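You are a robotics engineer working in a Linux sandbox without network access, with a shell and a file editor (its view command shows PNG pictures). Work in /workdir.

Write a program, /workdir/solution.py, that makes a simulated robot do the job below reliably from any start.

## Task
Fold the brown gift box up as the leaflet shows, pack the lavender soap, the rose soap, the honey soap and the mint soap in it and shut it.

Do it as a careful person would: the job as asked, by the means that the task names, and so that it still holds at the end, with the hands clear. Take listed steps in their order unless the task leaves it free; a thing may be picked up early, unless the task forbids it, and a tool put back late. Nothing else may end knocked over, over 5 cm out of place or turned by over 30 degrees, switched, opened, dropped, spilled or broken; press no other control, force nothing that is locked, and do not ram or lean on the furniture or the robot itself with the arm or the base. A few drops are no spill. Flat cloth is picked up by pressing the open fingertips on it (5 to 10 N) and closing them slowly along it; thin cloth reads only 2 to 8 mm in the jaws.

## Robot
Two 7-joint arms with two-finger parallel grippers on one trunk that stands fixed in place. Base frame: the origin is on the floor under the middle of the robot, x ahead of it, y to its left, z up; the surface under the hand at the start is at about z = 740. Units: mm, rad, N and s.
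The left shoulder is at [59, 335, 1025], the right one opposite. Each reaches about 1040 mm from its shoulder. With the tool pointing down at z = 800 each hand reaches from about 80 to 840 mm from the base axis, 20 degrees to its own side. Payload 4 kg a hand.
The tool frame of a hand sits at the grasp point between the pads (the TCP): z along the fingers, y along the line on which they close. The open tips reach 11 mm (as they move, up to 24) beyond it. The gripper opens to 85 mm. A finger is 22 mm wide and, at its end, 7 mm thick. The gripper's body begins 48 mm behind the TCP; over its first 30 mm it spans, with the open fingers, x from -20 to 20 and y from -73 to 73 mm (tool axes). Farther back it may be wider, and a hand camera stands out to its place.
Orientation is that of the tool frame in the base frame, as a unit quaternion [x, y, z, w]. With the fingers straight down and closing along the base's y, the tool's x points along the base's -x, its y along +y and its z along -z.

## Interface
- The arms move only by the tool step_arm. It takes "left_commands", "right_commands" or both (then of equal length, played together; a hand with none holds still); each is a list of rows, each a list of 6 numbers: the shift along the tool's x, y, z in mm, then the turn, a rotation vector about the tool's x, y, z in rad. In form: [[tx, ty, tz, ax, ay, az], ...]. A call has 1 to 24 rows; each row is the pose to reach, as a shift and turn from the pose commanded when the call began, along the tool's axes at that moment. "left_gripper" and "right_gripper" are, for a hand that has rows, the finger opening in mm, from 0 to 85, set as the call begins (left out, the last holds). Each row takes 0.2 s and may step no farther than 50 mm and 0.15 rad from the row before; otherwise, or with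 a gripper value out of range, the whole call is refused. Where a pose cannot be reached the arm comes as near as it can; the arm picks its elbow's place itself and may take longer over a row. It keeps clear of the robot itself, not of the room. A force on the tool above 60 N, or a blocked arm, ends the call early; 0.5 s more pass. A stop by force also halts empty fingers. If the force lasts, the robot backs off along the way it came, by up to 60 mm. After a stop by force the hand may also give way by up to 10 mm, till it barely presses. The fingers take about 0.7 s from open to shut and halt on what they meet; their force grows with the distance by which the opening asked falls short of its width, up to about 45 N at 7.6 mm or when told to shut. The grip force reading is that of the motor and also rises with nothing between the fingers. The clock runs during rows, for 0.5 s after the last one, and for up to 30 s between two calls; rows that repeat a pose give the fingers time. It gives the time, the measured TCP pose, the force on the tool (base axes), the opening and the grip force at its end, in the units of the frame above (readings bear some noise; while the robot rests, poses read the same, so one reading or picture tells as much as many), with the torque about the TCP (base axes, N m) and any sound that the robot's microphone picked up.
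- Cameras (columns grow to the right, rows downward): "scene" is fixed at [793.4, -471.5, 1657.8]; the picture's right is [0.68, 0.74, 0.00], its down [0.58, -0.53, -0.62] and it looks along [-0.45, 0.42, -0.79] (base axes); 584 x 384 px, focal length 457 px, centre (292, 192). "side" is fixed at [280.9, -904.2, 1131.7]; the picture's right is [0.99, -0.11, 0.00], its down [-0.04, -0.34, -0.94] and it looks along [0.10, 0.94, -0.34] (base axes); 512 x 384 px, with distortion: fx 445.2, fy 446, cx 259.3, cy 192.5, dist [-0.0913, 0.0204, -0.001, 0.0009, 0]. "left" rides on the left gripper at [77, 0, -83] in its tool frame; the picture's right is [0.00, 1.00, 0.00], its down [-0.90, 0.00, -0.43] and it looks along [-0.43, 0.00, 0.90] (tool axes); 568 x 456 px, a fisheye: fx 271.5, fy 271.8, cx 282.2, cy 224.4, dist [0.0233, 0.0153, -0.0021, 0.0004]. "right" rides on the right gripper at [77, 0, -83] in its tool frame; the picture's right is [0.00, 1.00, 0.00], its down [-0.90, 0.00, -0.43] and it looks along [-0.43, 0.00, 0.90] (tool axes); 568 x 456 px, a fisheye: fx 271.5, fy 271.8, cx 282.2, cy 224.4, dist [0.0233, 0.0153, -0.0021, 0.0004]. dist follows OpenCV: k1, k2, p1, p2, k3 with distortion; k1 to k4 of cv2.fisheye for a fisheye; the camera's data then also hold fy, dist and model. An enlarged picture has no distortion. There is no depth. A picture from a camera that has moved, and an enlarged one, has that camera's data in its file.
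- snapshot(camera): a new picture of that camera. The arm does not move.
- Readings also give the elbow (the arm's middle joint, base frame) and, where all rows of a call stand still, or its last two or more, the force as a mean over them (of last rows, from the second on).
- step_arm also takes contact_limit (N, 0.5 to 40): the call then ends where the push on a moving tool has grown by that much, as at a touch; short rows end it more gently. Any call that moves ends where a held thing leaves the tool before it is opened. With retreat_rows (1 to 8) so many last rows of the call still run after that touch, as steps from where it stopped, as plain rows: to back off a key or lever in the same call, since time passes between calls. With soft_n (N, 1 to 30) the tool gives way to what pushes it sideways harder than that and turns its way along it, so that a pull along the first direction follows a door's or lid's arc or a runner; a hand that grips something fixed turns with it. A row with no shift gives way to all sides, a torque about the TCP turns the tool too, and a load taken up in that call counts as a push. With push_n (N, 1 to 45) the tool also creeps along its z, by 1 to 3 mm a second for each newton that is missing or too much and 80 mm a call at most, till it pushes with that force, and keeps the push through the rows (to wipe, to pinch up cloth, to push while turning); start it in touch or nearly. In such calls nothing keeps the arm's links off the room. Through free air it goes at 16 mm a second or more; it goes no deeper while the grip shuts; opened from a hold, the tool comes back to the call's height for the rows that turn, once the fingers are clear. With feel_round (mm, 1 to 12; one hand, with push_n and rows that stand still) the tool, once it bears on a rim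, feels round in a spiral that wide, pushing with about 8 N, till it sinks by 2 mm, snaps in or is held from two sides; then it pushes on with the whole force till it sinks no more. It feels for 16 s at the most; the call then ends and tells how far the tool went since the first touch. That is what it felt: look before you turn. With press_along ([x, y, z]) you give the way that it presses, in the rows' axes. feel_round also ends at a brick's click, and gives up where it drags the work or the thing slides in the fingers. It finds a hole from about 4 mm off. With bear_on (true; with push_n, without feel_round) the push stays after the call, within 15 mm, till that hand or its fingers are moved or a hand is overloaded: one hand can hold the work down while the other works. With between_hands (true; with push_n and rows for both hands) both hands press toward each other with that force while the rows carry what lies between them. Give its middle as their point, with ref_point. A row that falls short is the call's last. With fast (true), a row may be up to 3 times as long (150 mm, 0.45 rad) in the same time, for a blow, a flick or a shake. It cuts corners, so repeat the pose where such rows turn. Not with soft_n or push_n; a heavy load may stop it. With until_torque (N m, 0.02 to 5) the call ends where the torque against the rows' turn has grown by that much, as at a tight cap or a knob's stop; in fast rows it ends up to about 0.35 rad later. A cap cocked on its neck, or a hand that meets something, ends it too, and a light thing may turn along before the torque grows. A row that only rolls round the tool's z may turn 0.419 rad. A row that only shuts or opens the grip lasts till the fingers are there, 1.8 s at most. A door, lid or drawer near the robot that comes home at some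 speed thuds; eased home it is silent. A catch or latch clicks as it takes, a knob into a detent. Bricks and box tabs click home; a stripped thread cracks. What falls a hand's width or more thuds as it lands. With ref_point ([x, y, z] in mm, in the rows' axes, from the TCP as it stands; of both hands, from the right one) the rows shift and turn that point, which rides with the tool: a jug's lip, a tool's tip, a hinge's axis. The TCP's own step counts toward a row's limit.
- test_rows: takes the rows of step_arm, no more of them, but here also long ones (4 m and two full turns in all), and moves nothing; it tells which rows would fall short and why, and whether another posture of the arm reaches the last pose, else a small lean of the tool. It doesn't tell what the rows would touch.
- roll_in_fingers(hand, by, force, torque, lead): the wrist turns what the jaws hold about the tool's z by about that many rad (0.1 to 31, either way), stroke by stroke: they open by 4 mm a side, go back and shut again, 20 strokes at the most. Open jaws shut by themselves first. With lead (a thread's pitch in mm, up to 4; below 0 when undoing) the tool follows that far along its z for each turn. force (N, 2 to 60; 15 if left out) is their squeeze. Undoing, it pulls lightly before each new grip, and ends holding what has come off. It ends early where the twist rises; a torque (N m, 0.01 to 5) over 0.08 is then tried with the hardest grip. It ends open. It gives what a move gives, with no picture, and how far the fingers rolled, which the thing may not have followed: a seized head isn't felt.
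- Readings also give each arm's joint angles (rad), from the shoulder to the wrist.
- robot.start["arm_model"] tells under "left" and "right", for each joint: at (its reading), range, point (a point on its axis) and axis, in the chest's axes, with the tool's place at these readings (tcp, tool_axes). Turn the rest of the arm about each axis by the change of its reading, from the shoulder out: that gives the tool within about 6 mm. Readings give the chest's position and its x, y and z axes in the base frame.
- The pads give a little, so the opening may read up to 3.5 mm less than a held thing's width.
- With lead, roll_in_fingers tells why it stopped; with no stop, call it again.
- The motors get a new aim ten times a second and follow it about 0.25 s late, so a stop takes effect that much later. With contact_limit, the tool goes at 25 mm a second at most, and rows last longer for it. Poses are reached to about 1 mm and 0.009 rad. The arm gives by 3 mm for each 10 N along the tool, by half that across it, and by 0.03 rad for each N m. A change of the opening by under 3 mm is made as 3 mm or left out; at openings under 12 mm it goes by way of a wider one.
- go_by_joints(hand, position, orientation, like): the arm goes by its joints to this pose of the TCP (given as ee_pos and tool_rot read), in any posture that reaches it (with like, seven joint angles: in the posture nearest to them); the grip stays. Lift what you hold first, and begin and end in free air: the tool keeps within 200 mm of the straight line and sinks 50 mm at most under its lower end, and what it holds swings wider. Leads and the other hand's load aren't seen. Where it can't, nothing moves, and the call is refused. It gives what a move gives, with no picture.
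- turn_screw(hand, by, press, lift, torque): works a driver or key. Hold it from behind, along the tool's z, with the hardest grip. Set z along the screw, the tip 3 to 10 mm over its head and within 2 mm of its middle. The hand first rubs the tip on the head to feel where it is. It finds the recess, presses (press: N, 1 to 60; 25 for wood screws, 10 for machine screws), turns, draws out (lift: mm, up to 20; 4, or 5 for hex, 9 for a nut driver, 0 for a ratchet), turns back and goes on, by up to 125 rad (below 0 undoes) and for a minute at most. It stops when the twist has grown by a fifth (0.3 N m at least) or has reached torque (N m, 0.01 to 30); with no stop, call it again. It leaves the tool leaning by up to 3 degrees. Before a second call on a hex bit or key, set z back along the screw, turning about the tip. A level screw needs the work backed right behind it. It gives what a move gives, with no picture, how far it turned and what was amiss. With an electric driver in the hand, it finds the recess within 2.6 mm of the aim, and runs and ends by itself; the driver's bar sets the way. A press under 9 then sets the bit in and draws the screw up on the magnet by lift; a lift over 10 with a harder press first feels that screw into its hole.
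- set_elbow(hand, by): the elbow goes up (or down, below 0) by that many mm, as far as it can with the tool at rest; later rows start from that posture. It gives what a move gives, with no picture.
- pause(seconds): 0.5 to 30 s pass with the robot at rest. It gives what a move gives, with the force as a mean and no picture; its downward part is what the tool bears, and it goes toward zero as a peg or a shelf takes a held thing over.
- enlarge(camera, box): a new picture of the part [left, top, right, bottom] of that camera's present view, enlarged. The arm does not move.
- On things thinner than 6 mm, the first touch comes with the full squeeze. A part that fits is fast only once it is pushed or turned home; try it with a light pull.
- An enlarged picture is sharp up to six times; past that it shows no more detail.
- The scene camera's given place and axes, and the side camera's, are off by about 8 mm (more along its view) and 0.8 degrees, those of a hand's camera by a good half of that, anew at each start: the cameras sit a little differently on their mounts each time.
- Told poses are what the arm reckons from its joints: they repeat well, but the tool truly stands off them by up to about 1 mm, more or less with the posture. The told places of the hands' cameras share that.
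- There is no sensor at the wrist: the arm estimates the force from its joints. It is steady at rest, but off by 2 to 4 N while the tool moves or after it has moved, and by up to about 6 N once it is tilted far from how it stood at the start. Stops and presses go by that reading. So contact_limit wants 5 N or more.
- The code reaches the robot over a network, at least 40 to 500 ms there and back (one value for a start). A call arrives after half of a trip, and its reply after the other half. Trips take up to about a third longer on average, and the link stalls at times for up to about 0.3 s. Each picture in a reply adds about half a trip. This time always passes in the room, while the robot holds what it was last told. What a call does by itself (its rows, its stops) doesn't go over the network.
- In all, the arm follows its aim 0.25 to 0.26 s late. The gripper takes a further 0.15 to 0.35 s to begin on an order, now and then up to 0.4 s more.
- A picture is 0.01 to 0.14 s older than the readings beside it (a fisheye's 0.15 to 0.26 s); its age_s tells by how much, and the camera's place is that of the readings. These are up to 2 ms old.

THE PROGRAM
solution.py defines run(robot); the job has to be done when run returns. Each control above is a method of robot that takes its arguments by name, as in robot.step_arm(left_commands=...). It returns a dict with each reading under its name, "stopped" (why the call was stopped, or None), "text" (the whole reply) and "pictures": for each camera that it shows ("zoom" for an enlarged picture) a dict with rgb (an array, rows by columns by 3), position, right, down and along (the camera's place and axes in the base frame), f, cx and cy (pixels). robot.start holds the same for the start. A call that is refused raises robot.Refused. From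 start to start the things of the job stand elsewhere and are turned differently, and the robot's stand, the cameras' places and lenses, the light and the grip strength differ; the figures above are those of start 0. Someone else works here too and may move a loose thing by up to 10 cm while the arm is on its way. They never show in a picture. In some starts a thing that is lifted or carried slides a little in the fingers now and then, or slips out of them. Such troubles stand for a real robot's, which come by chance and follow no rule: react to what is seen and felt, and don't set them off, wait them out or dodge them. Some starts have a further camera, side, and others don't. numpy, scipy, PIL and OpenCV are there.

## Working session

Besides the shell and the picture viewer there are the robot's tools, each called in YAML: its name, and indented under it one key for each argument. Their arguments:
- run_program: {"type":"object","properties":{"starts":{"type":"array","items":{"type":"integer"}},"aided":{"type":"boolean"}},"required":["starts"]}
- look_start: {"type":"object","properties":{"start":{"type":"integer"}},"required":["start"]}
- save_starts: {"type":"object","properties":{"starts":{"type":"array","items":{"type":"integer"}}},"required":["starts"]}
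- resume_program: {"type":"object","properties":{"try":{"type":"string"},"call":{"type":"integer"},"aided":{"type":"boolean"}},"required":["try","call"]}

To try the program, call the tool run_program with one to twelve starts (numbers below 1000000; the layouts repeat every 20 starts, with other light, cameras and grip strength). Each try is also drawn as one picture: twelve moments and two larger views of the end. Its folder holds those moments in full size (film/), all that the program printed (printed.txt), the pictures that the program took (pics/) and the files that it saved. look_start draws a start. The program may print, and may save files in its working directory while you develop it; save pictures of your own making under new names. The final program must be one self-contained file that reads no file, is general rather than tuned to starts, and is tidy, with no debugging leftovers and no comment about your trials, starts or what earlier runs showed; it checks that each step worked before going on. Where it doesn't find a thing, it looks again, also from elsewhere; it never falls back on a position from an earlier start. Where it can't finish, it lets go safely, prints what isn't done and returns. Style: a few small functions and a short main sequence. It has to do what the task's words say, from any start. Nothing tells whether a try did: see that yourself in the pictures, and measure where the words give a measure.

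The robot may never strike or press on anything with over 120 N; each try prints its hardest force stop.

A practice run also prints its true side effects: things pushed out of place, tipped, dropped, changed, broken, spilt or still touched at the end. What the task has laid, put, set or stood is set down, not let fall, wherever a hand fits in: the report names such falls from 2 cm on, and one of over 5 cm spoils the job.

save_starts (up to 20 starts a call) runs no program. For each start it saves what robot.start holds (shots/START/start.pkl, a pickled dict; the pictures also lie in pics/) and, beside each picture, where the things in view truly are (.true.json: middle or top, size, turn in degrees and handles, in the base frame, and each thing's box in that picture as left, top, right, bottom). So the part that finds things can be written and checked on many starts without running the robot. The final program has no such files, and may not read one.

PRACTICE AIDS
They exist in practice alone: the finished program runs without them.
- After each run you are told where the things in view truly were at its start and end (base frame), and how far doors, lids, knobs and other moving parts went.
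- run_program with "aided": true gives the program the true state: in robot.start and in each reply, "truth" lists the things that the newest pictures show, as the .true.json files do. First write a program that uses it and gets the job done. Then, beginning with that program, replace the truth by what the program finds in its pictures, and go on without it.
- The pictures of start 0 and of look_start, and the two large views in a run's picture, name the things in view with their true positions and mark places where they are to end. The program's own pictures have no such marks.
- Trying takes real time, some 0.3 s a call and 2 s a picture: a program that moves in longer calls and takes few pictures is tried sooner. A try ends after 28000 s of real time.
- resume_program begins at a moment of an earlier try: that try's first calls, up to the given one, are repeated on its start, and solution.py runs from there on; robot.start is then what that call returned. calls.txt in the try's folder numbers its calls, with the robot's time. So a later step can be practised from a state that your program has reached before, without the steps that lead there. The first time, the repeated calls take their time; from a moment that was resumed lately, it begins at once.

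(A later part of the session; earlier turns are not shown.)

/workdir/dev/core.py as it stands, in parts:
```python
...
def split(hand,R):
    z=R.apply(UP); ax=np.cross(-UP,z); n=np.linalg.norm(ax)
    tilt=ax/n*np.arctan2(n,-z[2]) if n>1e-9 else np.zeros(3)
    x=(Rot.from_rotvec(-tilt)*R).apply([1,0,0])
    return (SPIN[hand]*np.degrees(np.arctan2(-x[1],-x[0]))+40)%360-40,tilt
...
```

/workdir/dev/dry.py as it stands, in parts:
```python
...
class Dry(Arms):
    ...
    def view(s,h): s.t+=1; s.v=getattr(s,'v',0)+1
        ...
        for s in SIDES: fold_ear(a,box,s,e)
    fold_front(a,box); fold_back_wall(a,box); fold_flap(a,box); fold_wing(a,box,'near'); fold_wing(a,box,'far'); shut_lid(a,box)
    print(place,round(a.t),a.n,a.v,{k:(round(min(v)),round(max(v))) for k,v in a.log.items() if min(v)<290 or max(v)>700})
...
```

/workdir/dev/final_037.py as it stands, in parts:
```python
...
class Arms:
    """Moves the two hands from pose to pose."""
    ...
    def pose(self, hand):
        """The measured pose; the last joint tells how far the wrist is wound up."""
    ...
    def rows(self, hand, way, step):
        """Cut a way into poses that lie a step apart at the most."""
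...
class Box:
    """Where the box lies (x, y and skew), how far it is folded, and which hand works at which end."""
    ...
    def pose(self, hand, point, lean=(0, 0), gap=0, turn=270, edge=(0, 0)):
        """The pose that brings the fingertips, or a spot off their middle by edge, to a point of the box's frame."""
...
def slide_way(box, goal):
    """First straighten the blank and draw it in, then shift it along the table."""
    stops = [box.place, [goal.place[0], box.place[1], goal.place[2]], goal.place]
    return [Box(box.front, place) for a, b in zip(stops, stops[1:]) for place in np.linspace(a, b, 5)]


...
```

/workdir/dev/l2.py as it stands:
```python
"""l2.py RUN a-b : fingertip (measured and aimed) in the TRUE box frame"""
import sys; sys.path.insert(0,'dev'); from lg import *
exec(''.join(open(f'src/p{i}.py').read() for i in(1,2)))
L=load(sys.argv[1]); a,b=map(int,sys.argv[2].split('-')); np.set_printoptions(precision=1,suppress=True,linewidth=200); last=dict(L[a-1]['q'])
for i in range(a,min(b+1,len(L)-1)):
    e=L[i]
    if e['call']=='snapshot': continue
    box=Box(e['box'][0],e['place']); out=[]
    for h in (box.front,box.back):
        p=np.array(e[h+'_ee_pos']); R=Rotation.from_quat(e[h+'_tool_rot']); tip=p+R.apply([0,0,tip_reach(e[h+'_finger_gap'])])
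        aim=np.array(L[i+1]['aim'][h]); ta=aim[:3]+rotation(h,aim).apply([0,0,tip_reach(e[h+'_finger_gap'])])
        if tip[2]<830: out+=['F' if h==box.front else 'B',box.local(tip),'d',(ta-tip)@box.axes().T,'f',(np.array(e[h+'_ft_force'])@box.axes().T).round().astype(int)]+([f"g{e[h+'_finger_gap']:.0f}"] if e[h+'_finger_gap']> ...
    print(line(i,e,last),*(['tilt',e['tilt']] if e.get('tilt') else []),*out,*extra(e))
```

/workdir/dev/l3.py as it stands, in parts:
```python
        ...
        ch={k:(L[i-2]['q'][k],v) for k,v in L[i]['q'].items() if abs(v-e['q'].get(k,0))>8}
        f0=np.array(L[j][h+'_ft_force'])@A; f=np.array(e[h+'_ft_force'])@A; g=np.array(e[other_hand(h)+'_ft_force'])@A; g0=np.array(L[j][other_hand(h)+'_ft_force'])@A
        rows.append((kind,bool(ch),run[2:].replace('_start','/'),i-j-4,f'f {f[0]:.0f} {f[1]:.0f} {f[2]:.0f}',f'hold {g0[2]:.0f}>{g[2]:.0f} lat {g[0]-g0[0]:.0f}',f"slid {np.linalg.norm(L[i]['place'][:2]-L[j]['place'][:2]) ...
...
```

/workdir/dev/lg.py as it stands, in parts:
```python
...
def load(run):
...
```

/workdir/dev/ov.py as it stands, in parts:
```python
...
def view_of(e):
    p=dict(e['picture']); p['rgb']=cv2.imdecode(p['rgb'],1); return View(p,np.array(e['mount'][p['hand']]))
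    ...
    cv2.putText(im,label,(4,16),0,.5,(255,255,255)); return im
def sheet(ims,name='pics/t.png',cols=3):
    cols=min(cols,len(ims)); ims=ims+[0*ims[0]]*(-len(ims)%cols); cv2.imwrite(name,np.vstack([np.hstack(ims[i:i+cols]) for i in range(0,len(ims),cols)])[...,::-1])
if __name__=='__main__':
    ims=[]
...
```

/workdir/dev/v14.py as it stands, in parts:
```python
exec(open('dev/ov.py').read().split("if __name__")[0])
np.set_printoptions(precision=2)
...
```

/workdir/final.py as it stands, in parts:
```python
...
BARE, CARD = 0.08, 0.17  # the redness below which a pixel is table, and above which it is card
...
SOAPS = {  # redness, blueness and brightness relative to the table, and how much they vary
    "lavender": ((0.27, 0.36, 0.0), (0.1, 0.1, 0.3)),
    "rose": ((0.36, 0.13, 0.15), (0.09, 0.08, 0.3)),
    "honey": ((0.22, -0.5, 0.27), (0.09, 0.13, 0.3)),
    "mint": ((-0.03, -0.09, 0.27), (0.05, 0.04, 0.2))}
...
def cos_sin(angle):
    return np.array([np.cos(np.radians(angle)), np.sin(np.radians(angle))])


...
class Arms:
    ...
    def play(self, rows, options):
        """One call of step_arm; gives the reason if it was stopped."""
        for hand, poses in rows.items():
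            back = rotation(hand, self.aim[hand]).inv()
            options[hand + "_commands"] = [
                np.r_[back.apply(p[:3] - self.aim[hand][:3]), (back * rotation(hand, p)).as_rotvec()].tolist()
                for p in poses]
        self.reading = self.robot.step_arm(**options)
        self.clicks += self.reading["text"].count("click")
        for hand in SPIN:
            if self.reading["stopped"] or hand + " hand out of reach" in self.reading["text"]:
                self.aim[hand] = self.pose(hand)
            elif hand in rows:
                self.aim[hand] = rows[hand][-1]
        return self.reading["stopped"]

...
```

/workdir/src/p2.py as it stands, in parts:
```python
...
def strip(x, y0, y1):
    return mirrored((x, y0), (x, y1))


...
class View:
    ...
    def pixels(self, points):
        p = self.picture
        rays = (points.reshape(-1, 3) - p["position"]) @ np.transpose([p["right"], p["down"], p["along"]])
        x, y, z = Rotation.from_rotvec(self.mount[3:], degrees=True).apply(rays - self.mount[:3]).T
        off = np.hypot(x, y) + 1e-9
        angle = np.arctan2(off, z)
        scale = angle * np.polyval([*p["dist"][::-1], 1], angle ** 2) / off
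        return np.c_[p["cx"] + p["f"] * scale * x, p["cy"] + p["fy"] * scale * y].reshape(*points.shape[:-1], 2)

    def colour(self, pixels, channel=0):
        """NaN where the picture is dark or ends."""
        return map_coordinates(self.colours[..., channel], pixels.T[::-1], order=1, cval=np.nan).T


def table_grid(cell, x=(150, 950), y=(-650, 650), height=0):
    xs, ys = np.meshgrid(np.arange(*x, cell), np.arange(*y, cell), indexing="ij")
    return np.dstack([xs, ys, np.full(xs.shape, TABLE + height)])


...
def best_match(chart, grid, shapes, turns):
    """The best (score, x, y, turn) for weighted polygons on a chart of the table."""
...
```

```bash
cd /workdir && ls shots; python - <<'E'
import pickle,glob,numpy as np,os
np.set_printoptions(precision=2,suppress=True,linewidth=200)
for n in sorted(map(int,os.listdir('shots'))):
    s=pickle.load(open(f'shots/{n}/start.pkl','rb')); print(n,*[(np.array(s[h+'_joint angles']),np.array(s[h+'_ee_pos']).astype(int)) for h in('left','right')])
E
python dev/l2.py 038_start38 117-128 | cut -c1-170
```

```text
0
1
10
11
12
13
14
15
16
17
18
19
2
3
4
5
6
7
8
9
0 (array([-0.21,  0.41, -0.67,  1.44,  0.26,  1.38,  2.68]), array([ 494,  227, 1042])) (array([ 0.11,  0.59, -0.57,  1.26,  0.31,  1.37,  2.48]), array([ 530, -115, 1006]))
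1 (array([-0.57,  0.75, -1.19,  1.41,  0.69,  1.44,  2.53]), array([546, 307, 990])) (array([-0.42,  0.59, -1.11,  1.5 ,  0.53,  1.38,  2.42]), array([ 495, -224, 1012]))
2 (array([-0.02,  0.49, -0.52,  1.47,  0.25,  1.24,  2.62]), array([511, 186, 988])) (array([-0.1 ,  0.33, -0.74,  1.47,  0.22,  1.44,  2.49]), array([ 432, -156, 1073]))
3 (array([ 0.06,  0.32, -0.55,  1.49,  0.17,  1.38,  2.52]), array([ 437,  143, 1058])) (array([-0.44,  0.48, -0.92,  1.61,  0.4 ,  1.25,  2.58]), array([ 480, -254,  994]))
4 (array([-0.12,  0.53, -0.76,  1.35,  0.36,  1.4 ,  2.51]), array([ 514,  174, 1028])) (array([-0.47,  0.56, -1.19,  1.39,  0.52,  1.53,  2.46]), array([ 491, -233, 1065]))
5 (array([ 0.07,  0.54, -0.5 ,  1.37,  0.26,  1.3 ,  2.56]), array([523, 146, 993])) (array([-0.64,  0.69, -1.15,  1.46,  0.63,  1.4 ,  2.62]), array([ 530, -334,  994]))
6 (array([ 0.05,  0.59, -0.58,  1.39,  0.33,  1.26,  2.49]), array([525, 138, 975])) (array([-0.24,  0.56, -0.88,  1.48,  0.44,  1.31,  2.47]), array([ 506, -196,  995]))
7 (array([-0.23,  0.48, -0.81,  1.38,  0.34,  1.43,  2.58]), array([ 502,  207, 1048])) (array([ 0.51,  0.57,  0.91,  1.42, -0.45,  1.37, -2.73]), array([ 549, -341, 1003]))
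8 (array([ 0.27,  0.39, -0.42,  1.37,  0.15,  1.41,  2.46]), array([ 450,   92, 1057])) (array([-0.57,  0.63, -1.33,  1.5 ,  0.61,  1.49,  2.38]), array([ 482, -251, 1038]))
9 (array([-0.47,  0.59, -1.19,  1.44,  0.54,  1.48,  2.42]), array([ 492,  230, 1043])) (array([-0.29,  0.53, -0.95,  1.36,  0.43,  1.46,  2.5 ]), array([ 503, -204, 1049]))
10 (array([-0.56,  0.55, -1.06,  1.41,  0.48,  1.46,  2.65]), array([ 510,  300, 1045])) (array([ 0.08,  0.63, -0.63,  1.31,  0.36,  1.31,  2.44]), array([ 531, -114,  980]))
11 (array([-0.41,  0.59, -0.78,  1.41,  0.42,  1.31,  2.74]), array([548, 305, 990])) (array([-0.02,  0.35, -0.68,  1.5 ,  0.22,  1.37,  2.47]), array([ 437, -142, 1051]))
12 (array([ 0.69,  0.39,  1.13,  1.51, -0.35,  1.46, -2.69]), array([ 476,  361, 1066])) (array([ 0.14,  0.61, -0.55,  1.25,  0.31,  1.36,  2.47]), array([ 533, -105,  999]))
13 (array([ 0.2 ,  0.36, -0.46,  1.37,  0.16,  1.45,  2.48]), array([ 446,  108, 1072])) (array([-0.53,  0.57, -1.25,  1.42,  0.54,  1.53,  2.44]), array([ 486, -244, 1063]))
14 (array([-0.22,  0.45, -0.66,  1.56,  0.28,  1.24,  2.66]), array([492, 230, 995])) (array([-0.59,  0.59, -1.32,  1.46,  0.57,  1.52,  2.43]), array([ 479, -256, 1055]))
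15 (array([-0.19,  0.31, -0.5 ,  1.43,  0.15,  1.44,  2.83]), array([ 478,  256, 1075])) (array([-0.45,  0.47, -0.94,  1.56,  0.39,  1.31,  2.6 ]), array([ 481, -253, 1014]))
16 (array([ 0.05,  0.76, -0.99,  1.1 ,  0.62,  1.56,  2.24]), array([ 538,   73, 1023])) (array([ 0.78,  0.5 ,  1.21,  1.62, -0.48,  1.35, -2.65]), array([ 486, -332, 1011]))
17 (array([-0.74,  0.69, -1.29,  1.43,  0.66,  1.51,  2.62]), array([ 517,  353, 1027])) (array([ 0.13,  0.39, -0.58,  1.4 ,  0.21,  1.41,  2.43]), array([ 447, -107, 1058]))
18 (array([-0.28,  0.55, -0.92,  1.45,  0.43,  1.36,  2.48]), array([ 503,  204, 1013])) (array([-0.3 ,  0.53, -0.95,  1.38,  0.43,  1.45,  2.5 ]), array([ 501, -207, 1044]))
19 (array([ 0.13,  0.35, -0.53,  1.4 ,  0.17,  1.44,  2.49]), array([ 442,  123, 1072])) (array([-0.63,  0.68, -1.08,  1.5 ,  0.61,  1.33,  2.63]), array([ 529, -336,  975]))
117 197s pry:528  F [  0.8 -10.5   6.7] d [ -0.3  -0.2 -15.6] f [ 6 -4 36] B [-116.9    2.2   14.9] d [-0.1 -0.8 -0.1] f [1 0 0] g40
118 199s pry:529  F [  0.7 -10.5   6.7] d [ -0.2  -0.2 -15.6] f [ 6 -4 36] B [-118.2    1.2    2.8] d [ 1.2  0.3 -3.7] f [1 1 6] g40
119 200s pry:531  F [  0.8 -11.3   6.7] d [ -0.3  -0.4 -15.6] f [ 6 -4 36] B [-105.4    1.1    3.3] d [10.3 -0.6 -3.9] f [-13  -3   1] g42
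120 201s pry:531  F [  0.2 -11.1   6.8] d [ -0.7  -0.6 -15.6] f [ 6 -3 36] B [-105.8    1.5    4. ] d [12.7 -1.  -4.5] f [-14  -3   1] g43
121 203s pry:531  F [ -0.4 -11.5   6.7] d [ -1.9  -0.3 -15.5] f [ 8 -3 38] B [-105.2    1.     4.4] d [13.1 -2.1 -4.9] f [-14  -2   1] g43
122 204s pry:531 Ls=2 F [ -0.3 -11.5   6.7] d [ -2.   -0.3 -15.5] f [ 8 -3 38] B [-104.8    1.1    4.8] d [15.7 -2.1 -5.3] f [-17  -2   0] g43
123 204s pry:531 Ls=0 F [ -1.6 -11.5   6.7] d [ -2.7  -0.3 -15.5] f [ 8 -3 36] B [-92.   -2.1   5.6] d [ 3.9  1.1 -6.5] f [-4 -1  8] g41
124 205s pry:531  F [ -1.6 -11.5   6.7] d [ -2.7  -0.3 -15.5] f [ 9 -4 38] B [-89.5  -2.1   5.9] d [ 4.4  1.1 -6.8] f [-4 -1  7] g41
125 206s pry:531  F [ -1.6 -11.5   6.7] d [ -2.7  -0.3 -15.5] f [ 8 -3 37] B [-87.   -1.7   5.6] d [ 4.9  0.8 -6.5] f [-4 -1  7] g41
126 208s pry:535  F [ -1.7 -11.5   6.7] d [ -2.6  -0.3 -15.6] f [ 9 -5 36] B [-62.8  -0.4  39.6] d [ 0.  -0.1 -1.1] f [-1  0  0] g40
127 211s pry:536  F [ -1.8 -11.5   6.7] d [ -2.5  -0.3 -15.5] f [ 9 -4 36] B [-129.3   -2.1   75.7] d [ 0.2  0.3 -1.4] f [0 0 0] g40
128 213s pry:537  F [ -1.9 -11.4   6.7] d [ -2.4  -0.4 -15.5] f [ 9 -4 36]
```

```bash
cd /workdir && python dev/l2.py 038_start38 133-135 | cut -c1-170; echo; python dev/l2.py 038_start22 241-251 | cut -c1-190; echo; python dev/l2.py 038_start22 262-269 | cut -c1-190; python - <<'E'
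import sys,os; sys.path.insert(0,'/workdir/dev')
from lg import *
for run,n,a,b in(('038_start25','lavender',374,382),('038_start32','mint',66,74),('038_start22','lavender',376,398)):
    L=load(run); print(run); last=None
    for i in range(a,b+1):
        e=L[i]; t=e['T'][n+' soap']; cur=(t['centre'],t['yaw'],t['tilt'])
        if cur!=last or 'grip' in [n for n,l in e['stack']]: print(' ',i,e['where'],cur,np.round(e['soaps'][n]),[round(e.get(h+'_finger_gap',0)) for h in('left','right')],[round(e.get(h+'_grip_force',0)) for h in('left','right')])
        last=cur
E
```

```text
133 222s crease:549  F [ -0.9 -11.1   6.7] d [ -2.3  -0.6 -15.5] f [ 8 -3 35] B [-145.9   46.2    2.9] d [ 0.3 -0.1 -1.2] f [0 1 1]
134 226s crease:550 Ls=132 F [ -0.9 -11.1   6.7] d [ -2.4  -0.6 -15.5] f [ 8 -3 36] B [-54.   45.9  34.9] d [ 1.3  0.4 -3.8] f [-2 -1  3]
135 235s crease:552  F [ -1.1 -11.    6.7] d [ -2.2  -0.8 -15.6] f [ 8 -2 36] B [-53.7  46.   34.5] d [ 1.   0.3 -3.4] f [-2 -1  3]

242 416s raise_back:712  B [ -0.4 354.2   9.3] d [0.9 0.4 0.4] f [ 2 -2  0]
243 418s raise_back:713  B [  0.2 354.9   9.4] d [ 0.2 -0.3  0.3] f [ 4 -3  0]
244 420s raise_back:714  F [ 76.9 -34.2  31.2] d [-0.6  0.2  0.8] f [0 0 2] g34 B [  0.3 355.    9.6] d [ 0.2 -0.4  0.1] f [ 4 -3  0]
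245 422s grip_side:580  F [ 76.8 -33.9  29.8] d [-0.5  0.9  0. ] f [ 0 -1  2] g3 B [  0.2 354.9   9.6] d [ 0.2 -0.3  0.1] f [ 4 -3  0]
246 423s raise_back:716  F [ 76.7 -40.   38.9] d [-0.4  0.4 -0. ] f [ 1 -2  1] g3 B [  0.3 354.9   9.6] d [ 0.1 -0.3  0.1] f [ 3 -3 -1]
247 424s raise_back:717  F [ 76.4 -39.9  39. ] d [-0.1  0.3 -0. ] f [ 1 -1  1] g3 B [ -0.3 322.    9.2] d [0.7 0.1 0.5] f [ 1 -3  0]
248 426s raise_back:718  F [ 76.1 -40.4  37.7] d [ 1.2  1.4 -9.8] f [ 2 -6 22] g3 B [  0.9 316.4   9.2] d [ 0.5 -0.3  0.5] f [ 1 -2  0]
249 432s raise_back:721  F [ 76.  -39.9  37.6] d [ 1.3  1.  -9.7] f [ 2 -5 22] g3
250 434s raise_back:721  F [ 76.2 -39.8  37.5] d [ 1.1  0.9 -9.6] f [ 2 -4 22] g3
251 436s fold_back_wall:732  F [ 76.2 -39.7  37.5] d [ 1.1  0.8 -9.6] f [ 1 -4 22] g3

262 453s raise_back:714  F [ 76.4 -33.6  31.2] d [-0.3  0.3  0.8] f [ 1 -1  1] g34 B [ -2.1 355.1   9.5] d [ 0.8 -0.2  0.2] f [ 2 -3 -1]
263 455s grip_side:580  F [ 76.5 -31.9  29.5] d [-0.3 -0.4  0.4] f [-1  1  1] g3 B [ -2.1 355.1   9.5] d [ 0.8 -0.2  0.2] f [ 2 -3 -1]
264 456s raise_back:716  tilt 11 F [ 76.3 -36.6  38.2] d [-1.1 -0.3  0.8] f [ 1 -1  1] g3 B [ -3.  357.    9.3] d [0.7 0.  0.4] f [ 2 -3 -1]
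265 457s raise_back:717  tilt 11 F [ 76.  -35.7  38.4] d [-0.8 -0.2  0.6] f [ 0 -1  1] g3 B [ -2.6 325.5   8.8] d [ 0.4 -0.1  0.9] f [ 4 -2  0]
266 459s raise_back:718 lid=4 F [ 76.1 -31.6  29.5] d [ 0.1  0.3 -1.6] f [-1 -1  6] g3 B [ -1.6 324.4   8.6] d [ 0.4 -1.   1.1] f [ 4 -2  1]
267 464s raise_back:721 lid=13 flap=3 F [ 76.5 -31.4  29.5] d [ 0.7  0.1 -1.6] f [1 0 6] g3
268 467s raise_back:721 lid=11 F [ 76.6 -31.3  29.4] d [ 0.6  0.  -1.5] f [0 0 6] g3
269 468s fold_back_wall:732  F [ 76.6 -31.4  29.4] d [ 0.6  0.1 -1.5] f [1 0 6] g3
038_start25
  374 travel:870 ([271.0, 276.0, 749.0], -145.0, 0) [272. 278.  33.] [85, 0] [0, 16]
  378 pick_soap:907 ([271.0, 209.0, 750.0], -145.0, 0) [272. 278.  36.] [64, 0] [0, 16]
  379 touch:148 ([271.0, 178.0, 749.0], -145.0, 0) [272. 278.  36.] [64, 0] [0, 16]
  380 pick_soap:910 ([271.0, 178.0, 749.0], -145.0, 0) [272. 278.  36.] [36, 0] [0, 17]
  381 pick_soap:912 ([271.0, 178.0, 749.0], -145.0, 0) [272. 278.  36.] [64, 0] [0, 16]
038_start32
  66 travel:870 ([518.0, -228.0, 749.0], 12.0, 0) [ 518. -230.   12.] [47, 85] [0, 0]
  70 pick_soap:907 ([458.0, -217.0, 750.0], 11.0, 0) [ 518. -230.   12.] [47, 64] [0, 0]
  71 touch:148 ([432.0, -213.0, 749.0], 11.0, 0) [ 518. -230.   12.] [47, 64] [0, 0]
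  72 pick_soap:910 ([432.0, -213.0, 749.0], 11.0, 0) [ 518. -230.   12.] [47, 36] [0, 0]
  73 pick_soap:912 ([432.0, -213.0, 749.0], 11.0, 0) [ 518. -230.   12.] [47, 64] [0, 0]
038_start22
  376 approach_soap:895 ([474.0, 358.0, 749.0], -1.0, 0) [474. 358.   0.] [85, 0] [0, 28]
  381 pick_soap:910 ([474.0, 357.0, 750.0], -2.0, 0) [474. 357. 177.] [40, 0] [19, 28]
  382 pick_soap:914 ([472.0, 353.0, 749.0], 4.0, 0) [474. 357. 177.] [36, 0] [0, 27]
```

save_starts:
  starts: [40,41,42,43,44,45,46,47,48,49,50,51,52,53,54,55,56,57,58,59]

```text
shots/40: start.pkl, pics/000_scene.true.json, pics/000_right.true.json, pics/000_left.true.json, pics/000_side.true.json
shots/41: start.pkl, pics/000_scene.true.json, pics/000_right.true.json, pics/000_left.true.json, pics/000_side.true.json
shots/42: start.pkl, pics/000_scene.true.json, pics/000_right.true.json, pics/000_left.true.json, pics/000_side.true.json
shots/43: start.pkl, pics/000_scene.true.json, pics/000_right.true.json, pics/000_left.true.json, pics/000_side.true.json
shots/44: start.pkl, pics/000_scene.true.json, pics/000_right.true.json, pics/000_left.true.json, pics/000_side.true.json
shots/45: start.pkl, pics/000_scene.true.json, pics/000_right.true.json, pics/000_left.true.json, pics/000_side.true.json
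shots/46: start.pkl, pics/000_scene.true.json, pics/000_right.true.json, pics/000_left.true.json, pics/000_side.true.json
shots/47: start.pkl, pics/000_scene.true.json, pics/000_right.true.json, pics/000_left.true.json, pics/000_side.true.json
shots/48: start.pkl, pics/000_scene.true.json, pics/000_right.true.json, pics/000_left.true.json, pics/000_side.true.json
shots/49: start.pkl, pics/000_scene.true.json, pics/000_right.true.json, pics/000_left.true.json, pics/000_side.true.json
shots/50: start.pkl, pics/000_scene.true.json, pics/000_right.true.json, pics/000_left.true.json, pics/000_side.true.json
shots/51: start.pkl, pics/000_scene.true.json, pics/000_right.true.json, pics/000_left.true.json, pics/000_side.true.json
shots/52: start.pkl, pics/000_scene.true.json, pics/000_right.true.json, pics/000_left.true.json, pics/000_side.true.json
shots/53: start.pkl, pics/000_scene.true.json, pics/000_right.true.json, pics/000_left.true.json, pics/000_side.true.json
shots/54: start.pkl, pics/000_scene.true.json, pics/000_right.true.json, pics/000_left.true.json, pics/000_side.true.json
shots/55: start.pkl, pics/000_scene.true.json, pics/000_right.true.json, pics/000_left.true.json, pics/000_side.true.json
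shots/56: start.pkl, pics/000_scene.true.json, pics/000_right.true.json, pics/000_left.true.json, pics/000_side.true.json
shots/57: start.pkl, pics/000_scene.true.json, pics/000_right.true.json, pics/000_left.true.json, pics/000_side.true.json
shots/58: start.pkl, pics/000_scene.true.json, pics/000_right.true.json, pics/000_left.true.json, pics/000_side.true.json
shots/59: start.pkl, pics/000_scene.true.json, pics/000_right.true.json, pics/000_left.true.json, pics/000_side.true.json
```

```bash
cd /workdir && python - <<'E'
import pickle,glob,numpy as np,os
np.set_printoptions(precision=2,suppress=True,linewidth=200)
for n in range(40,60):
    s=pickle.load(open(f'shots/{n}/start.pkl','rb'))
    for h in('left','right'):
        j=np.array(s[h+'_joint angles'])
        if abs(j[0])>1 or j[1]<0 or abs(j[4])>1 or j[5]<0: print(n,h,j,np.array(s[h+'_ee_pos']).astype(int))
E
cat > dev/v15.py <<'E'
exec(open('dev/ov.py').read().split("if __name__")[0])
import os
np.set_printoptions(precision=2)
R=[]
for d in sorted(glob.glob('runs/03[5678]_*')):
    run=os.path.basename(d); L=load(run)
    for i,e in enumerate(L):
        if 'picture' not in e or not(e['step']=='survey' or e['where'].startswith(('pick_soap','approach_soap'))): continue
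        v=view_of(e); h=e['picture']['hand']
        for n in SOAPS:
            if n+' soap' not in e['T']: continue
            t=e['T'][n+' soap']; c=np.array(t['centre'][:2]); dd=cos_sin(t['yaw']); p=np.array([-dd[1],dd[0]]); z=t['centre'][2]+9.5
            if np.linalg.norm(c-v.picture['position'][:2])>300: continue
            px=v.pixels(np.array([[*c,z]]))[0]
            if not(40<px[0]<530 and 20<px[1]<250): continue
            def col(A):
                P=np.array([[*(c+a*dd+b*p),z] for a in A for b in(-10,0,10)]); return np.nanmedian([v.colour(v.pixels(P),k) for k in range(3)],axis=1)
            ring=np.array([[*(c+48*cos_sin(a)),740] for a in range(0,360,15)]); ar=np.array([v.colour(v.pixels(ring),k) for k in range(3)]); ar=np.nanmedian(np.where(ar[:1]<CARD,ar,0),axis=1)
            R.append((run[1:].replace('_start','/'),h[0],n,col((-20,-16,16,20))-ar,col((-6,6))-ar,v.picture['rgb'][int(px[1]),int(px[0])]))
pickle.dump(R,open('dev/soapcol.pkl','wb'))
import matplotlib; matplotlib.use('Agg'); import matplotlib.pyplot as plt
f,ax=plt.subplots(1,2,figsize=(13,6))
for n,c in zip(SOAPS,('purple','red','orange','green')):
    A=np.array([r[3] for r in R if r[2]==n]); B=np.array([r[4] for r in R if r[2]==n]); print(n,len(A),*np.nanpercentile(A,[1,50,99],axis=0))
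    ax[0].plot(A[:,0],A[:,1],'.',c=c); ax[1].plot(A[:,2],A[:,1],'.',c=c); ax[0].plot(B[:,0],B[:,1],'.',c='gray',ms=2); ax[1].plot(B[:,2],B[:,1],'.',c='gray',ms=2)
for a in ax: a.grid()
plt.tight_layout(); plt.savefig('pics/t.png',dpi=80)
E
python dev/v15.py 2>&1 | grep -v Warn
```

```text
Traceback (most recent call last):
  File "/workdir/dev/v15.py", line 21, in <module>
    import matplotlib; matplotlib.use('Agg'); import matplotlib.pyplot as plt
    ^^^^^^^^^^^^^^^^^
ModuleNotFoundError: No module named 'matplotlib'
```

View /workdir/pics/t.png

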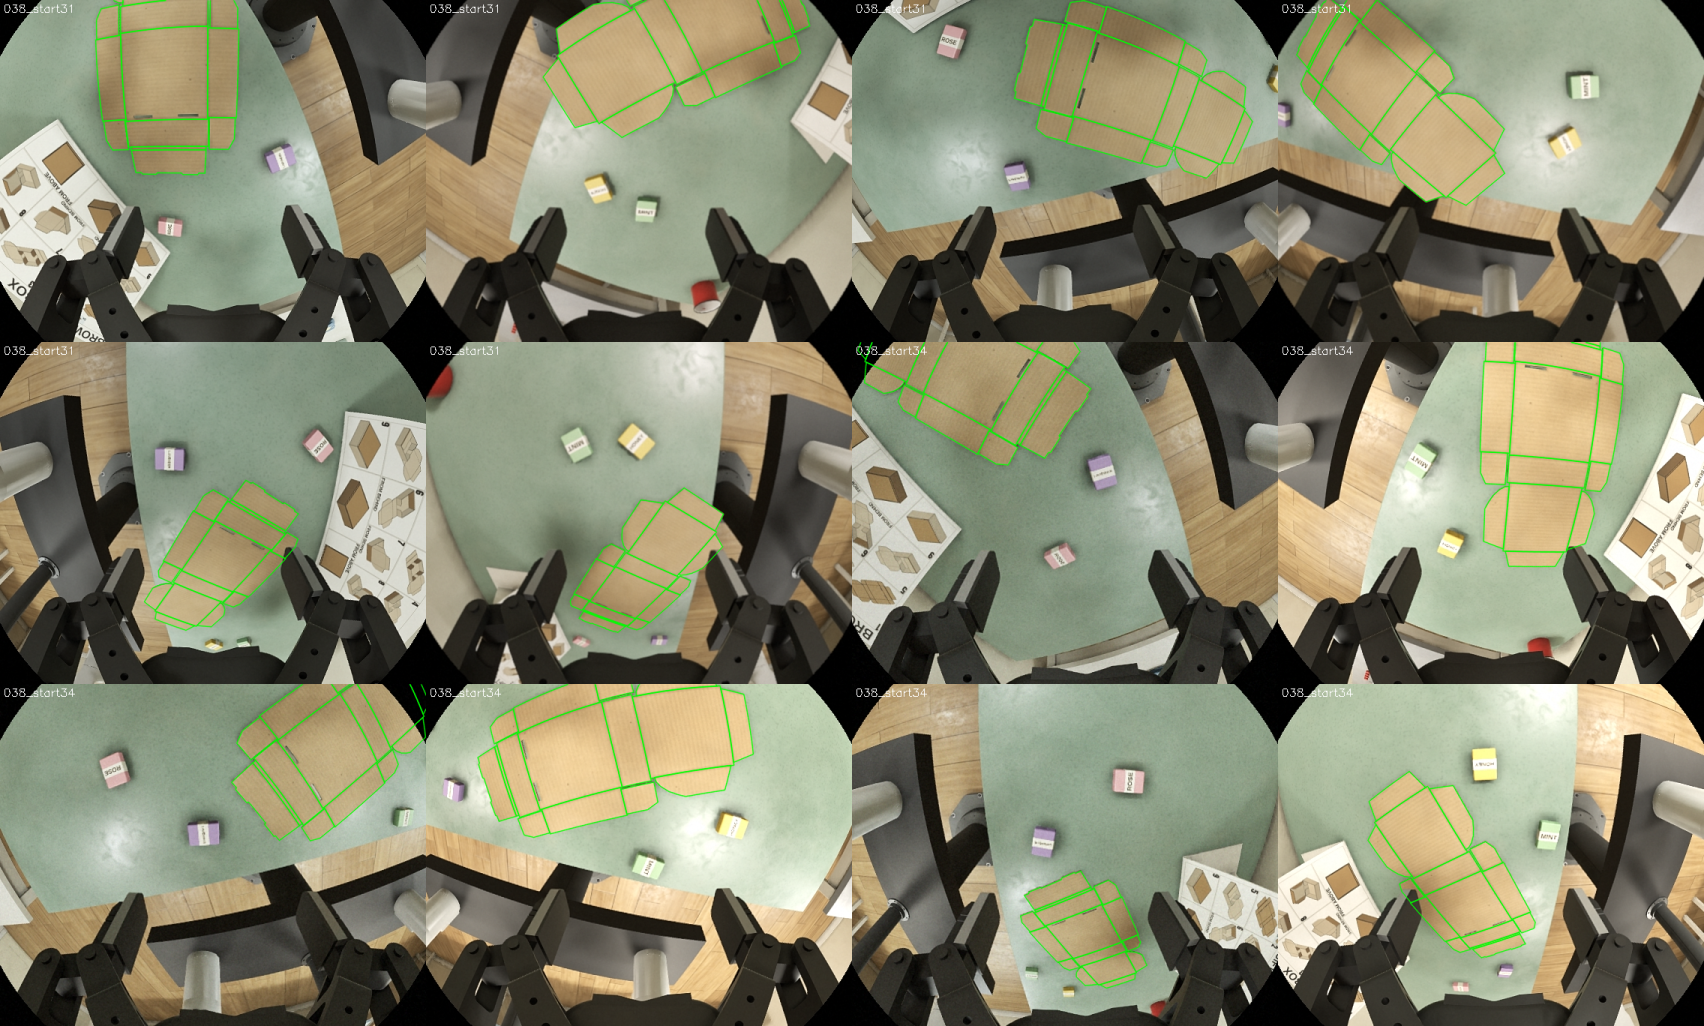

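```bash
cd /workdir && python - <<'E'
import pickle,numpy as np
np.set_printoptions(precision=2,suppress=True,linewidth=200)
R=pickle.load(open('dev/soapcol.pkl','rb'))
for n in('lavender','rose','honey','mint'):
    A=np.array([r[3] for r in R if r[2]==n]); A=A[np.isfinite(A).all(1)]; print(n,len(A),*np.percentile(A,[1,10,50,90,99],axis=0))
    w,V=np.linalg.eigh(np.cov(A.T)); print('   sd',np.sqrt(w),*V.T)
B=np.array([r[4] for r in R]); print('band',*np.nanpercentile(B,[1,10,50,90,99],axis=0))
for run in sorted({r[0] for r in R}):
    print(run,*[np.nanmedian([r[3] for r in R if r[2]==n and r[0]==run] or [[0]*3],axis=0) for n in('lavender','rose','honey','mint')])
E
```

```text
lavender 84 [ 0.17  0.22 -0.13] [ 0.22  0.29 -0.06] [0.27 0.34 0.02] [0.3  0.39 0.07] [0.32 0.43 0.11]
   sd [0.01 0.05 0.06] [ 0.83 -0.55 -0.06] [ 0.32  0.57 -0.76] [0.45 0.61 0.65]
rose 89 [0.19 0.06 0.05] [0.28 0.1  0.12] [0.37 0.13 0.19] [0.43 0.15 0.25] [0.48 0.16 0.32]
   sd [0.01 0.05 0.07] [ 0.06 -0.98  0.19] [-0.7   0.09  0.71] [-0.71 -0.17 -0.68]
honey 74 [ 0.03 -0.61  0.05] [ 0.1  -0.58  0.15] [ 0.2  -0.5   0.27] [ 0.27 -0.32  0.36] [ 0.28 -0.26  0.44]
   sd [0.02 0.05 0.14] [ 0.9   0.34 -0.26] [-0.03  0.64  0.77] [-0.43  0.69 -0.59]
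mint 83 [-0.1  -0.17  0.05] [-0.06 -0.13  0.15] [-0.04 -0.1   0.26] [-0.01 -0.06  0.37] [-0.01 -0.04  0.41]
   sd [0.01 0.03 0.08] [ 0.83 -0.55 -0.06] [0.55 0.83 0.04] [ 0.02 -0.07  1.  ]
band [ 0.02 -0.19  0.02] [ 0.08 -0.02  0.18] [0.14 0.06 0.39] [0.19 0.11 0.56] [0.26 0.21 0.67]
35/0 [0.26 0.32 0.02] [0.34 0.11 0.17] [ 0.18 -0.44  0.25] [-0.02 -0.07  0.25]
35/13 [0.3  0.38 0.05] [0.38 0.12 0.21] [ 0.27 -0.55  0.42] [-0.04 -0.12  0.38]
35/6 [ 0.24  0.3  -0.04] [0.37 0.13 0.19] [ 0.17 -0.43  0.17] [-0.02 -0.07  0.24]
35/9 [0.3  0.38 0.02] [0.39 0.11 0.13] [0. 0. 0.] [-0.04 -0.12  0.25]
36/0 [0.27 0.32 0.05] [0.35 0.12 0.21] [ 0.18 -0.43  0.25] [-0.02 -0.09  0.26]
36/13 [0.29 0.38 0.05] [0.4  0.12 0.2 ] [ 0.27 -0.55  0.37] [-0.05 -0.13  0.33]
36/9 [0.3  0.38 0.01] [0.41 0.12 0.19] [ 0.26 -0.49  0.3 ] [-0.05 -0.13  0.23]
37/27 [ 0.29  0.38 -0.01] [0.39 0.14 0.22] [ 0.16 -0.5   0.2 ] [-0.02 -0.09  0.25]
37/28 [0.28 0.36 0.02] [0.39 0.11 0.2 ] [ 0.26 -0.56  0.35] [-0.04 -0.13  0.26]
37/37 [0.31 0.42 0.05] [0.47 0.14 0.16] [ 0.24 -0.55  0.33] [-0.05 -0.11  0.32]
37/39 [0.27 0.37 0.01] [0.43 0.15 0.22] [ 0.22 -0.5   0.31] [-0.05 -0.12  0.26]
38/22 [ 0.25  0.32 -0.04] [0.31 0.13 0.19] [ 0.22 -0.53  0.33] [-0.05 -0.11  0.19]
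38/25 [ 0.28  0.34 -0.01] [0.42 0.13 0.23] [ 0.16 -0.37  0.16] [-0.03 -0.08  0.27]
38/30 [0.26 0.35 0.01] [0.35 0.12 0.13] [ 0.19 -0.39  0.23] [-0.04 -0.1   0.3 ]
38/31 [0.23 0.31 0.02] [0.31 0.15 0.2 ] [ 0.12 -0.29  0.15] [-0.02 -0.05  0.25]
38/32 [0.27 0.35 0.07] [0.35 0.13 0.16] [ 0.23 -0.51  0.25] [-0.05 -0.11  0.32]
38/34 [0.24 0.33 0.04] [0.29 0.13 0.17] [ 0.09 -0.34  0.21] [-0.03 -0.07  0.18]
38/35 [0.28 0.39 0.05] [0.4  0.15 0.24] [ 0.24 -0.52  0.3 ] [-0.06 -0.13  0.37]
38/36 [0.28 0.37 0.01] [0.25 0.12 0.18] [ 0.27 -0.59  0.33] [-0.06 -0.14  0.21]
38/38 [ 0.26  0.33 -0.04] [0.33 0.13 0.16] [ 0.21 -0.44  0.28] [-0.03 -0.09  0.23]
```

```bash
cd /workdir && cat > dev/v16.py <<'E'
exec(open('dev/ov.py').read().split("if __name__")[0])
import os
def rel(view,grid):
    colours = np.dstack([view.colour(view.pixels(grid), channel) for channel in range(3)])
    table = np.where(colours[..., :1] < CARD, np.clip(colours * 200 + 128.5, 0, 255), 128).astype(np.uint8)
    return (colours - (cv2.medianBlur(table, int(55 / (grid[1, 0, 0] - grid[0, 0, 0])) * 2 + 1) / 200 - 0.64)).astype('f2')
D=[]
for d in sorted(glob.glob('runs/03[678]_*')):
    run=os.path.basename(d); L=load(run); S=[e for e in L if 'picture' in e and e['step']=='survey'][:6]
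    last=[e for e in L if 'mount' in e][-1]
    for e in S: e['mount']=last['mount']
    tr=lambda e:{n:e['T'][n+' soap']['centre'][:2] for n in SOAPS}
    D.append((run,'survey',(2.5,(150,950),(-650,650),19),[rel(view_of(e),table_grid(2.5,height=19)) for e in S],tr(S[-1]),list(SOAPS)))
    tray=None
    for i,e in enumerate(L):
        if 'picture' in e and e['where'].startswith(('pick_soap','approach_soap')):
            h=e['picture']['hand']; p=e['aim'][h][:2]; n=min(SOAPS,key=lambda n:np.linalg.norm(np.subtract(e['soaps'][n][:2],p))); x,y,_=e['soaps'][n]
            g=(1.25,(x-150,x+150),(y-150,y+150),19); D.append((run,'close',g,[rel(view_of(e),table_grid(*g))],tr(e),[n]))
        if 'picture' in e and e['step']=='shut_lid' and tray is None:
            x,y,_=e['place']; g=tray=(1.25,(x-150,x+150),(y-150,y+150),22); D.append((run,'tray',g,[rel(view_of(e),table_grid(*g))],tr(e),list(SOAPS)))
pickle.dump(D,open('dev/soapset.pkl','wb')); print(len(D))
E
python dev/v16.py 2>&1 | grep -v Warn
cat > dev/v17.py <<'E'
exec(open('dev/ov.py').read().split("if __name__")[0])
np.set_printoptions(precision=2); import warnings; warnings.simplefilter('ignore')
D=pickle.load(open('dev/soapset.pkl','rb'))
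shapes = [(strip(x, -y, y), weight) for x, y, weight in ((37, 29, -1), (27, 19.5, 1), (9, 19.5, -2))]
def test(M,lo,hi):
    out={}
    for run,kind,g,C,T,names in D:
        grid=table_grid(*g)
        for n in names:
            mu,sp=map(np.array,M[n]); c=np.array(C,'f4')/sp; m=mu/sp
            s=np.clip(c@m/(m@m),lo,hi)[...,None]; lk=np.exp(-np.sum((c-s*m)**2,axis=3)/2)
            chart=np.nansum(lk,axis=0)/np.maximum(np.isfinite(lk).sum(axis=0),1)
            sc,x,y,_=best_match(chart,grid,shapes,range(0,180,15)); err=np.hypot(x-T[n][0],y-T[n][1])
            chart[np.linalg.norm(grid[...,:2]-T[n],axis=2)<50]=0
            out.setdefault((n,kind),[]).append((sc if err<9 else 0,best_match(chart,grid,shapes,range(0,180,30))[0]))
    for n in SOAPS: print('  ',n,*[f'{k} {np.sort(np.array(out[n,k])[:,0])[:2]} false {np.array(out[n,k])[:,1].max():.2f};' for k in('survey','close','tray')])
if __name__=='__main__':
    print('old'); test(SOAPS,1,1)
    print('scaled'); test(SOAPS,.65,1.2)
    M={"lavender":((0.27,0.35,0.0),(0.08,0.08,0.25)),"rose":((0.37,0.13,0.17),(0.07,0.06,0.2)),"honey":((0.2,-0.5,0.27),(0.07,0.1,0.25)),"mint":((-0.04,-0.1,0.27),(0.045,0.04,0.15))}
    print('new'); test(M,.65,1.2)
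E
python dev/v17.py
```

```text
123
old
   lavender survey [0.4  0.44] false 0.05; close [0.62 0.62] false 0.03; tray [0.29 0.45] false 0.03;
   rose survey [0.39 0.43] false 0.06; close [0.39 0.44] false 0.02; tray [0.19 0.34] false 0.03;
   honey survey [0.09 0.12] false 0.02; close [0.46 0.47] false 0.01; tray [0.27 0.29] false 0.01;
   mint survey [0.33 0.33] false 0.07; close [0.18 0.35] false 0.03; tray [0.12 0.14] false 0.03;
scaled
   lavender survey [0.54 0.6 ] false 0.16; close [0.7  0.71] false 0.26; tray [0.32 0.51] false 0.18;
   rose survey [0.48 0.48] false 0.30; close [0.59 0.61] false 0.19; tray [0. 0.] false 0.20;
   honey survey [0.46 0.5 ] false 0.10; close [0.64 0.65] false 0.09; tray [0.45 0.46] false 0.05;
   mint survey [0.4  0.44] false 0.20; close [0.28 0.43] false 0.13; tray [0.16 0.22] false 0.14;
new
   lavender survey [0.55 0.62] false 0.11; close [0.7 0.7] false 0.19; tray [0.25 0.49] false 0.12;
   rose survey [0.52 0.53] false 0.18; close [0.56 0.63] false 0.10; tray [0. 0.] false 0.11;
   honey survey [0.4  0.46] false 0.04; close [0.55 0.56] false 0.03; tray [0.31 0.33] false 0.01;
   mint survey [0.39 0.44] false 0.16; close [0.24 0.47] false 0.08; tray [0.13 0.18] false 0.10;
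```

```bash
cd /workdir && cat > dev/v18.py <<'E'
exec(open('dev/v17.py').read().split("if __name__")[0])
print('A'); test({"lavender":((0.26,0.35,0.0),(0.1,0.11,0.3)),"rose":((0.36,0.13,0.13),(0.11,0.08,0.3)),"honey":((0.18,-0.44,0.24),(0.11,0.17,0.3)),"mint":((-0.04,-0.1,0.26),(0.055,0.05,0.2))},1,1)
print('B'); test({"lavender":((0.26,0.35,-0.03),(0.1,0.12,0.3)),"rose":((0.37,0.13,0.12),(0.11,0.07,0.3)),"honey":((0.16,-0.44,0.24),(0.12,0.19,0.3)),"mint":((-0.05,-0.11,0.25),(0.06,0.055,0.17))},1,1)
E
python dev/v18.py
```

```text
Traceback (most recent call last):
  File "/workdir/dev/v18.py", line 1, in <module>
    exec(open('dev/v17.py').read().split("if __name__")[0])
    ~~~~^^^^^^^^^^^^^^^^^^^^^^^^^^^^^^^^^^^^^^^^^^^^^^^^^^^
  File "<string>", line 1
    exec(open('dev/ov.py').read().split("
                                        ^
SyntaxError: unterminated string literal (detected at line 1)
```

```bash
cd /workdir && sed -i '1s/.*/exec(open("dev\/v17.py").read().rsplit("if __name__",1)[0])/' dev/v18.py && python dev/v18.py
```

```text
A
   lavender survey [0.46 0.49] false 0.07; close [0.61 0.63] false 0.06; tray [0.28 0.41] false 0.04;
   rose survey [0.45 0.47] false 0.08; close [0.48 0.51] false 0.04; tray [0.25 0.4 ] false 0.05;
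   honey survey [0.31 0.38] false 0.08; close [0.35 0.37] false 0.06; tray [0.2  0.23] false 0.05;
   mint survey [0.32 0.38] false 0.07; close [0.25 0.45] false 0.03; tray [0.17 0.23] false 0.04;
B
   lavender survey [0.47 0.5 ] false 0.09; close [0.61 0.64] false 0.08; tray [0.32 0.42] false 0.05;
   rose survey [0.42 0.49] false 0.07; close [0.52 0.54] false 0.03; tray [0.29 0.39] false 0.04;
   honey survey [0.35 0.36] false 0.08; close [0.33 0.36] false 0.07; tray [0.19 0.22] false 0.06;
   mint survey [0.28 0.33] false 0.05; close [0.27 0.44] false 0.03; tray [0.13 0.27] false 0.04;
```

```bash
cd /workdir && python - <<'E'
import sys; sys.path.insert(0,'dev'); from lg import *
exec(open('dev/final_037.py').read())
np.set_printoptions(precision=1,suppress=True)
L=load('038_start32'); e=L[168]; box=Box(*e['box'][:2]); goal=Box(*L[170]['box'][:2]); a=Arms.__new__(Arms); a.aim={h:np.array(p) for h,p in e['aim'].items()}
r=a.rows('right',[s.pose('right',(0,230,150)) for s in slide_way(box,goal)],12)
print(len(r),*[p[:3] for p in r[10:14]],r[min(23,len(r)-1)][:3],'measured',e['right_ee_pos'],L[169]['right_ee_pos'])
print(e['text'][-420:]); print(e['stopped'])
print(load('038_start22')[382]['stopped'])
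E
grep -h -o "stopped in row[^\"]\{0,120\}" -r runs/*/printed.txt | sort | uniq -c | sort -rn | head -5
```

```text
18 [ 460.  -123.5  914.2] [ 460.  -133.3  914.2] [ 460.  -143.1  914.2] [ 460.  -152.9  914.2] [ 460.  -192.   914.2] measured [460.2, -132.6, 913.7] [460.3, -132.6, 913.7]
.0]
right_ft_torque: [-0.08, 0.09, -0.07]
right_finger_gap: 0.0
right_grip_force: 34.2
right_joint angles: [0.845, 0.499, 0.572, 1.728, -0.312, 1.009, -1.73]
right_elbow: [200.1, -181.0, 1393.0]
left joints allow a turn about the tool's z of: [6.283, 0.0]
right joints allow a turn about the tool's z of: [2.094, -6.109]
chest position: [0.1, -0.0, 1024.8]
chest axes: [[1.0, 0.0, 0.0], [0.0, 1.0, 0.0], [0.0, 0.0, 1.0]]
None
stopped in row 4 (left hand): the held thing left the tool; the commanded pose is now the measured one
      6 stopped in row 8 (left hand): the force on the tool changed by as much
      2 stopped in row 9 (left hand): the force on the tool changed by as much as was asked; the commanded pose now lies on the row's line, as
      2 stopped in row 8 (left hand): the force on the tool changed by as much as was asked; the commanded pose now lies on the row's line, as
      2 stopped in row 4 (left hand): the force on the tool passed its limit at 61 N (the readings are from after the stop); the commanded pos
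      1 stopped in row 6 (left hand): the held thing left the tool; the commanded pose is now the measured one']
```

```bash
cd /workdir && python - <<'E'
import sys,os; sys.path.insert(0,'dev'); from lg import *
out=[]
for d in sorted(glob.glob('runs/03[678]_*')):
    run=os.path.basename(d)
    if run=='038_start32': continue
    L=load(run)
    for i,(e,n) in enumerate(zip(L,L[1:])):
        if e['call']=='step_arm' and 'aim' in n:
            for h in('left','right'): out.append((round(np.linalg.norm(np.subtract(e[h+'_ee_pos'],n['aim'][h][:3]))-1.5*np.linalg.norm(e[h+'_ft_force']),1),run,i,e['where']))
print(*sorted(out)[-6:],sep='\n')
E
grep -h -o "stopped in row[^\"]\{0,260\}" -r runs/*/printed.txt | grep "row's line" | head -1
```

```text
(np.float64(4.4), '036_start13', 276, 'release_side:561')
(np.float64(4.9), '037_start39', 217, 'release_side:586')
(np.float64(4.9), '038_start38', 250, 'release_side:586')
(np.float64(5.0), '038_start30', 361, 'release_side:586')
(np.float64(5.1), '037_start27', 248, 'release_side:586')
(np.float64(8.5), '038_start22', 253, 'release_side:586')
stopped in row 9 (left hand): the force on the tool changed by as much as was asked; the commanded pose now lies on the row's line, as far along as the tool got
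```

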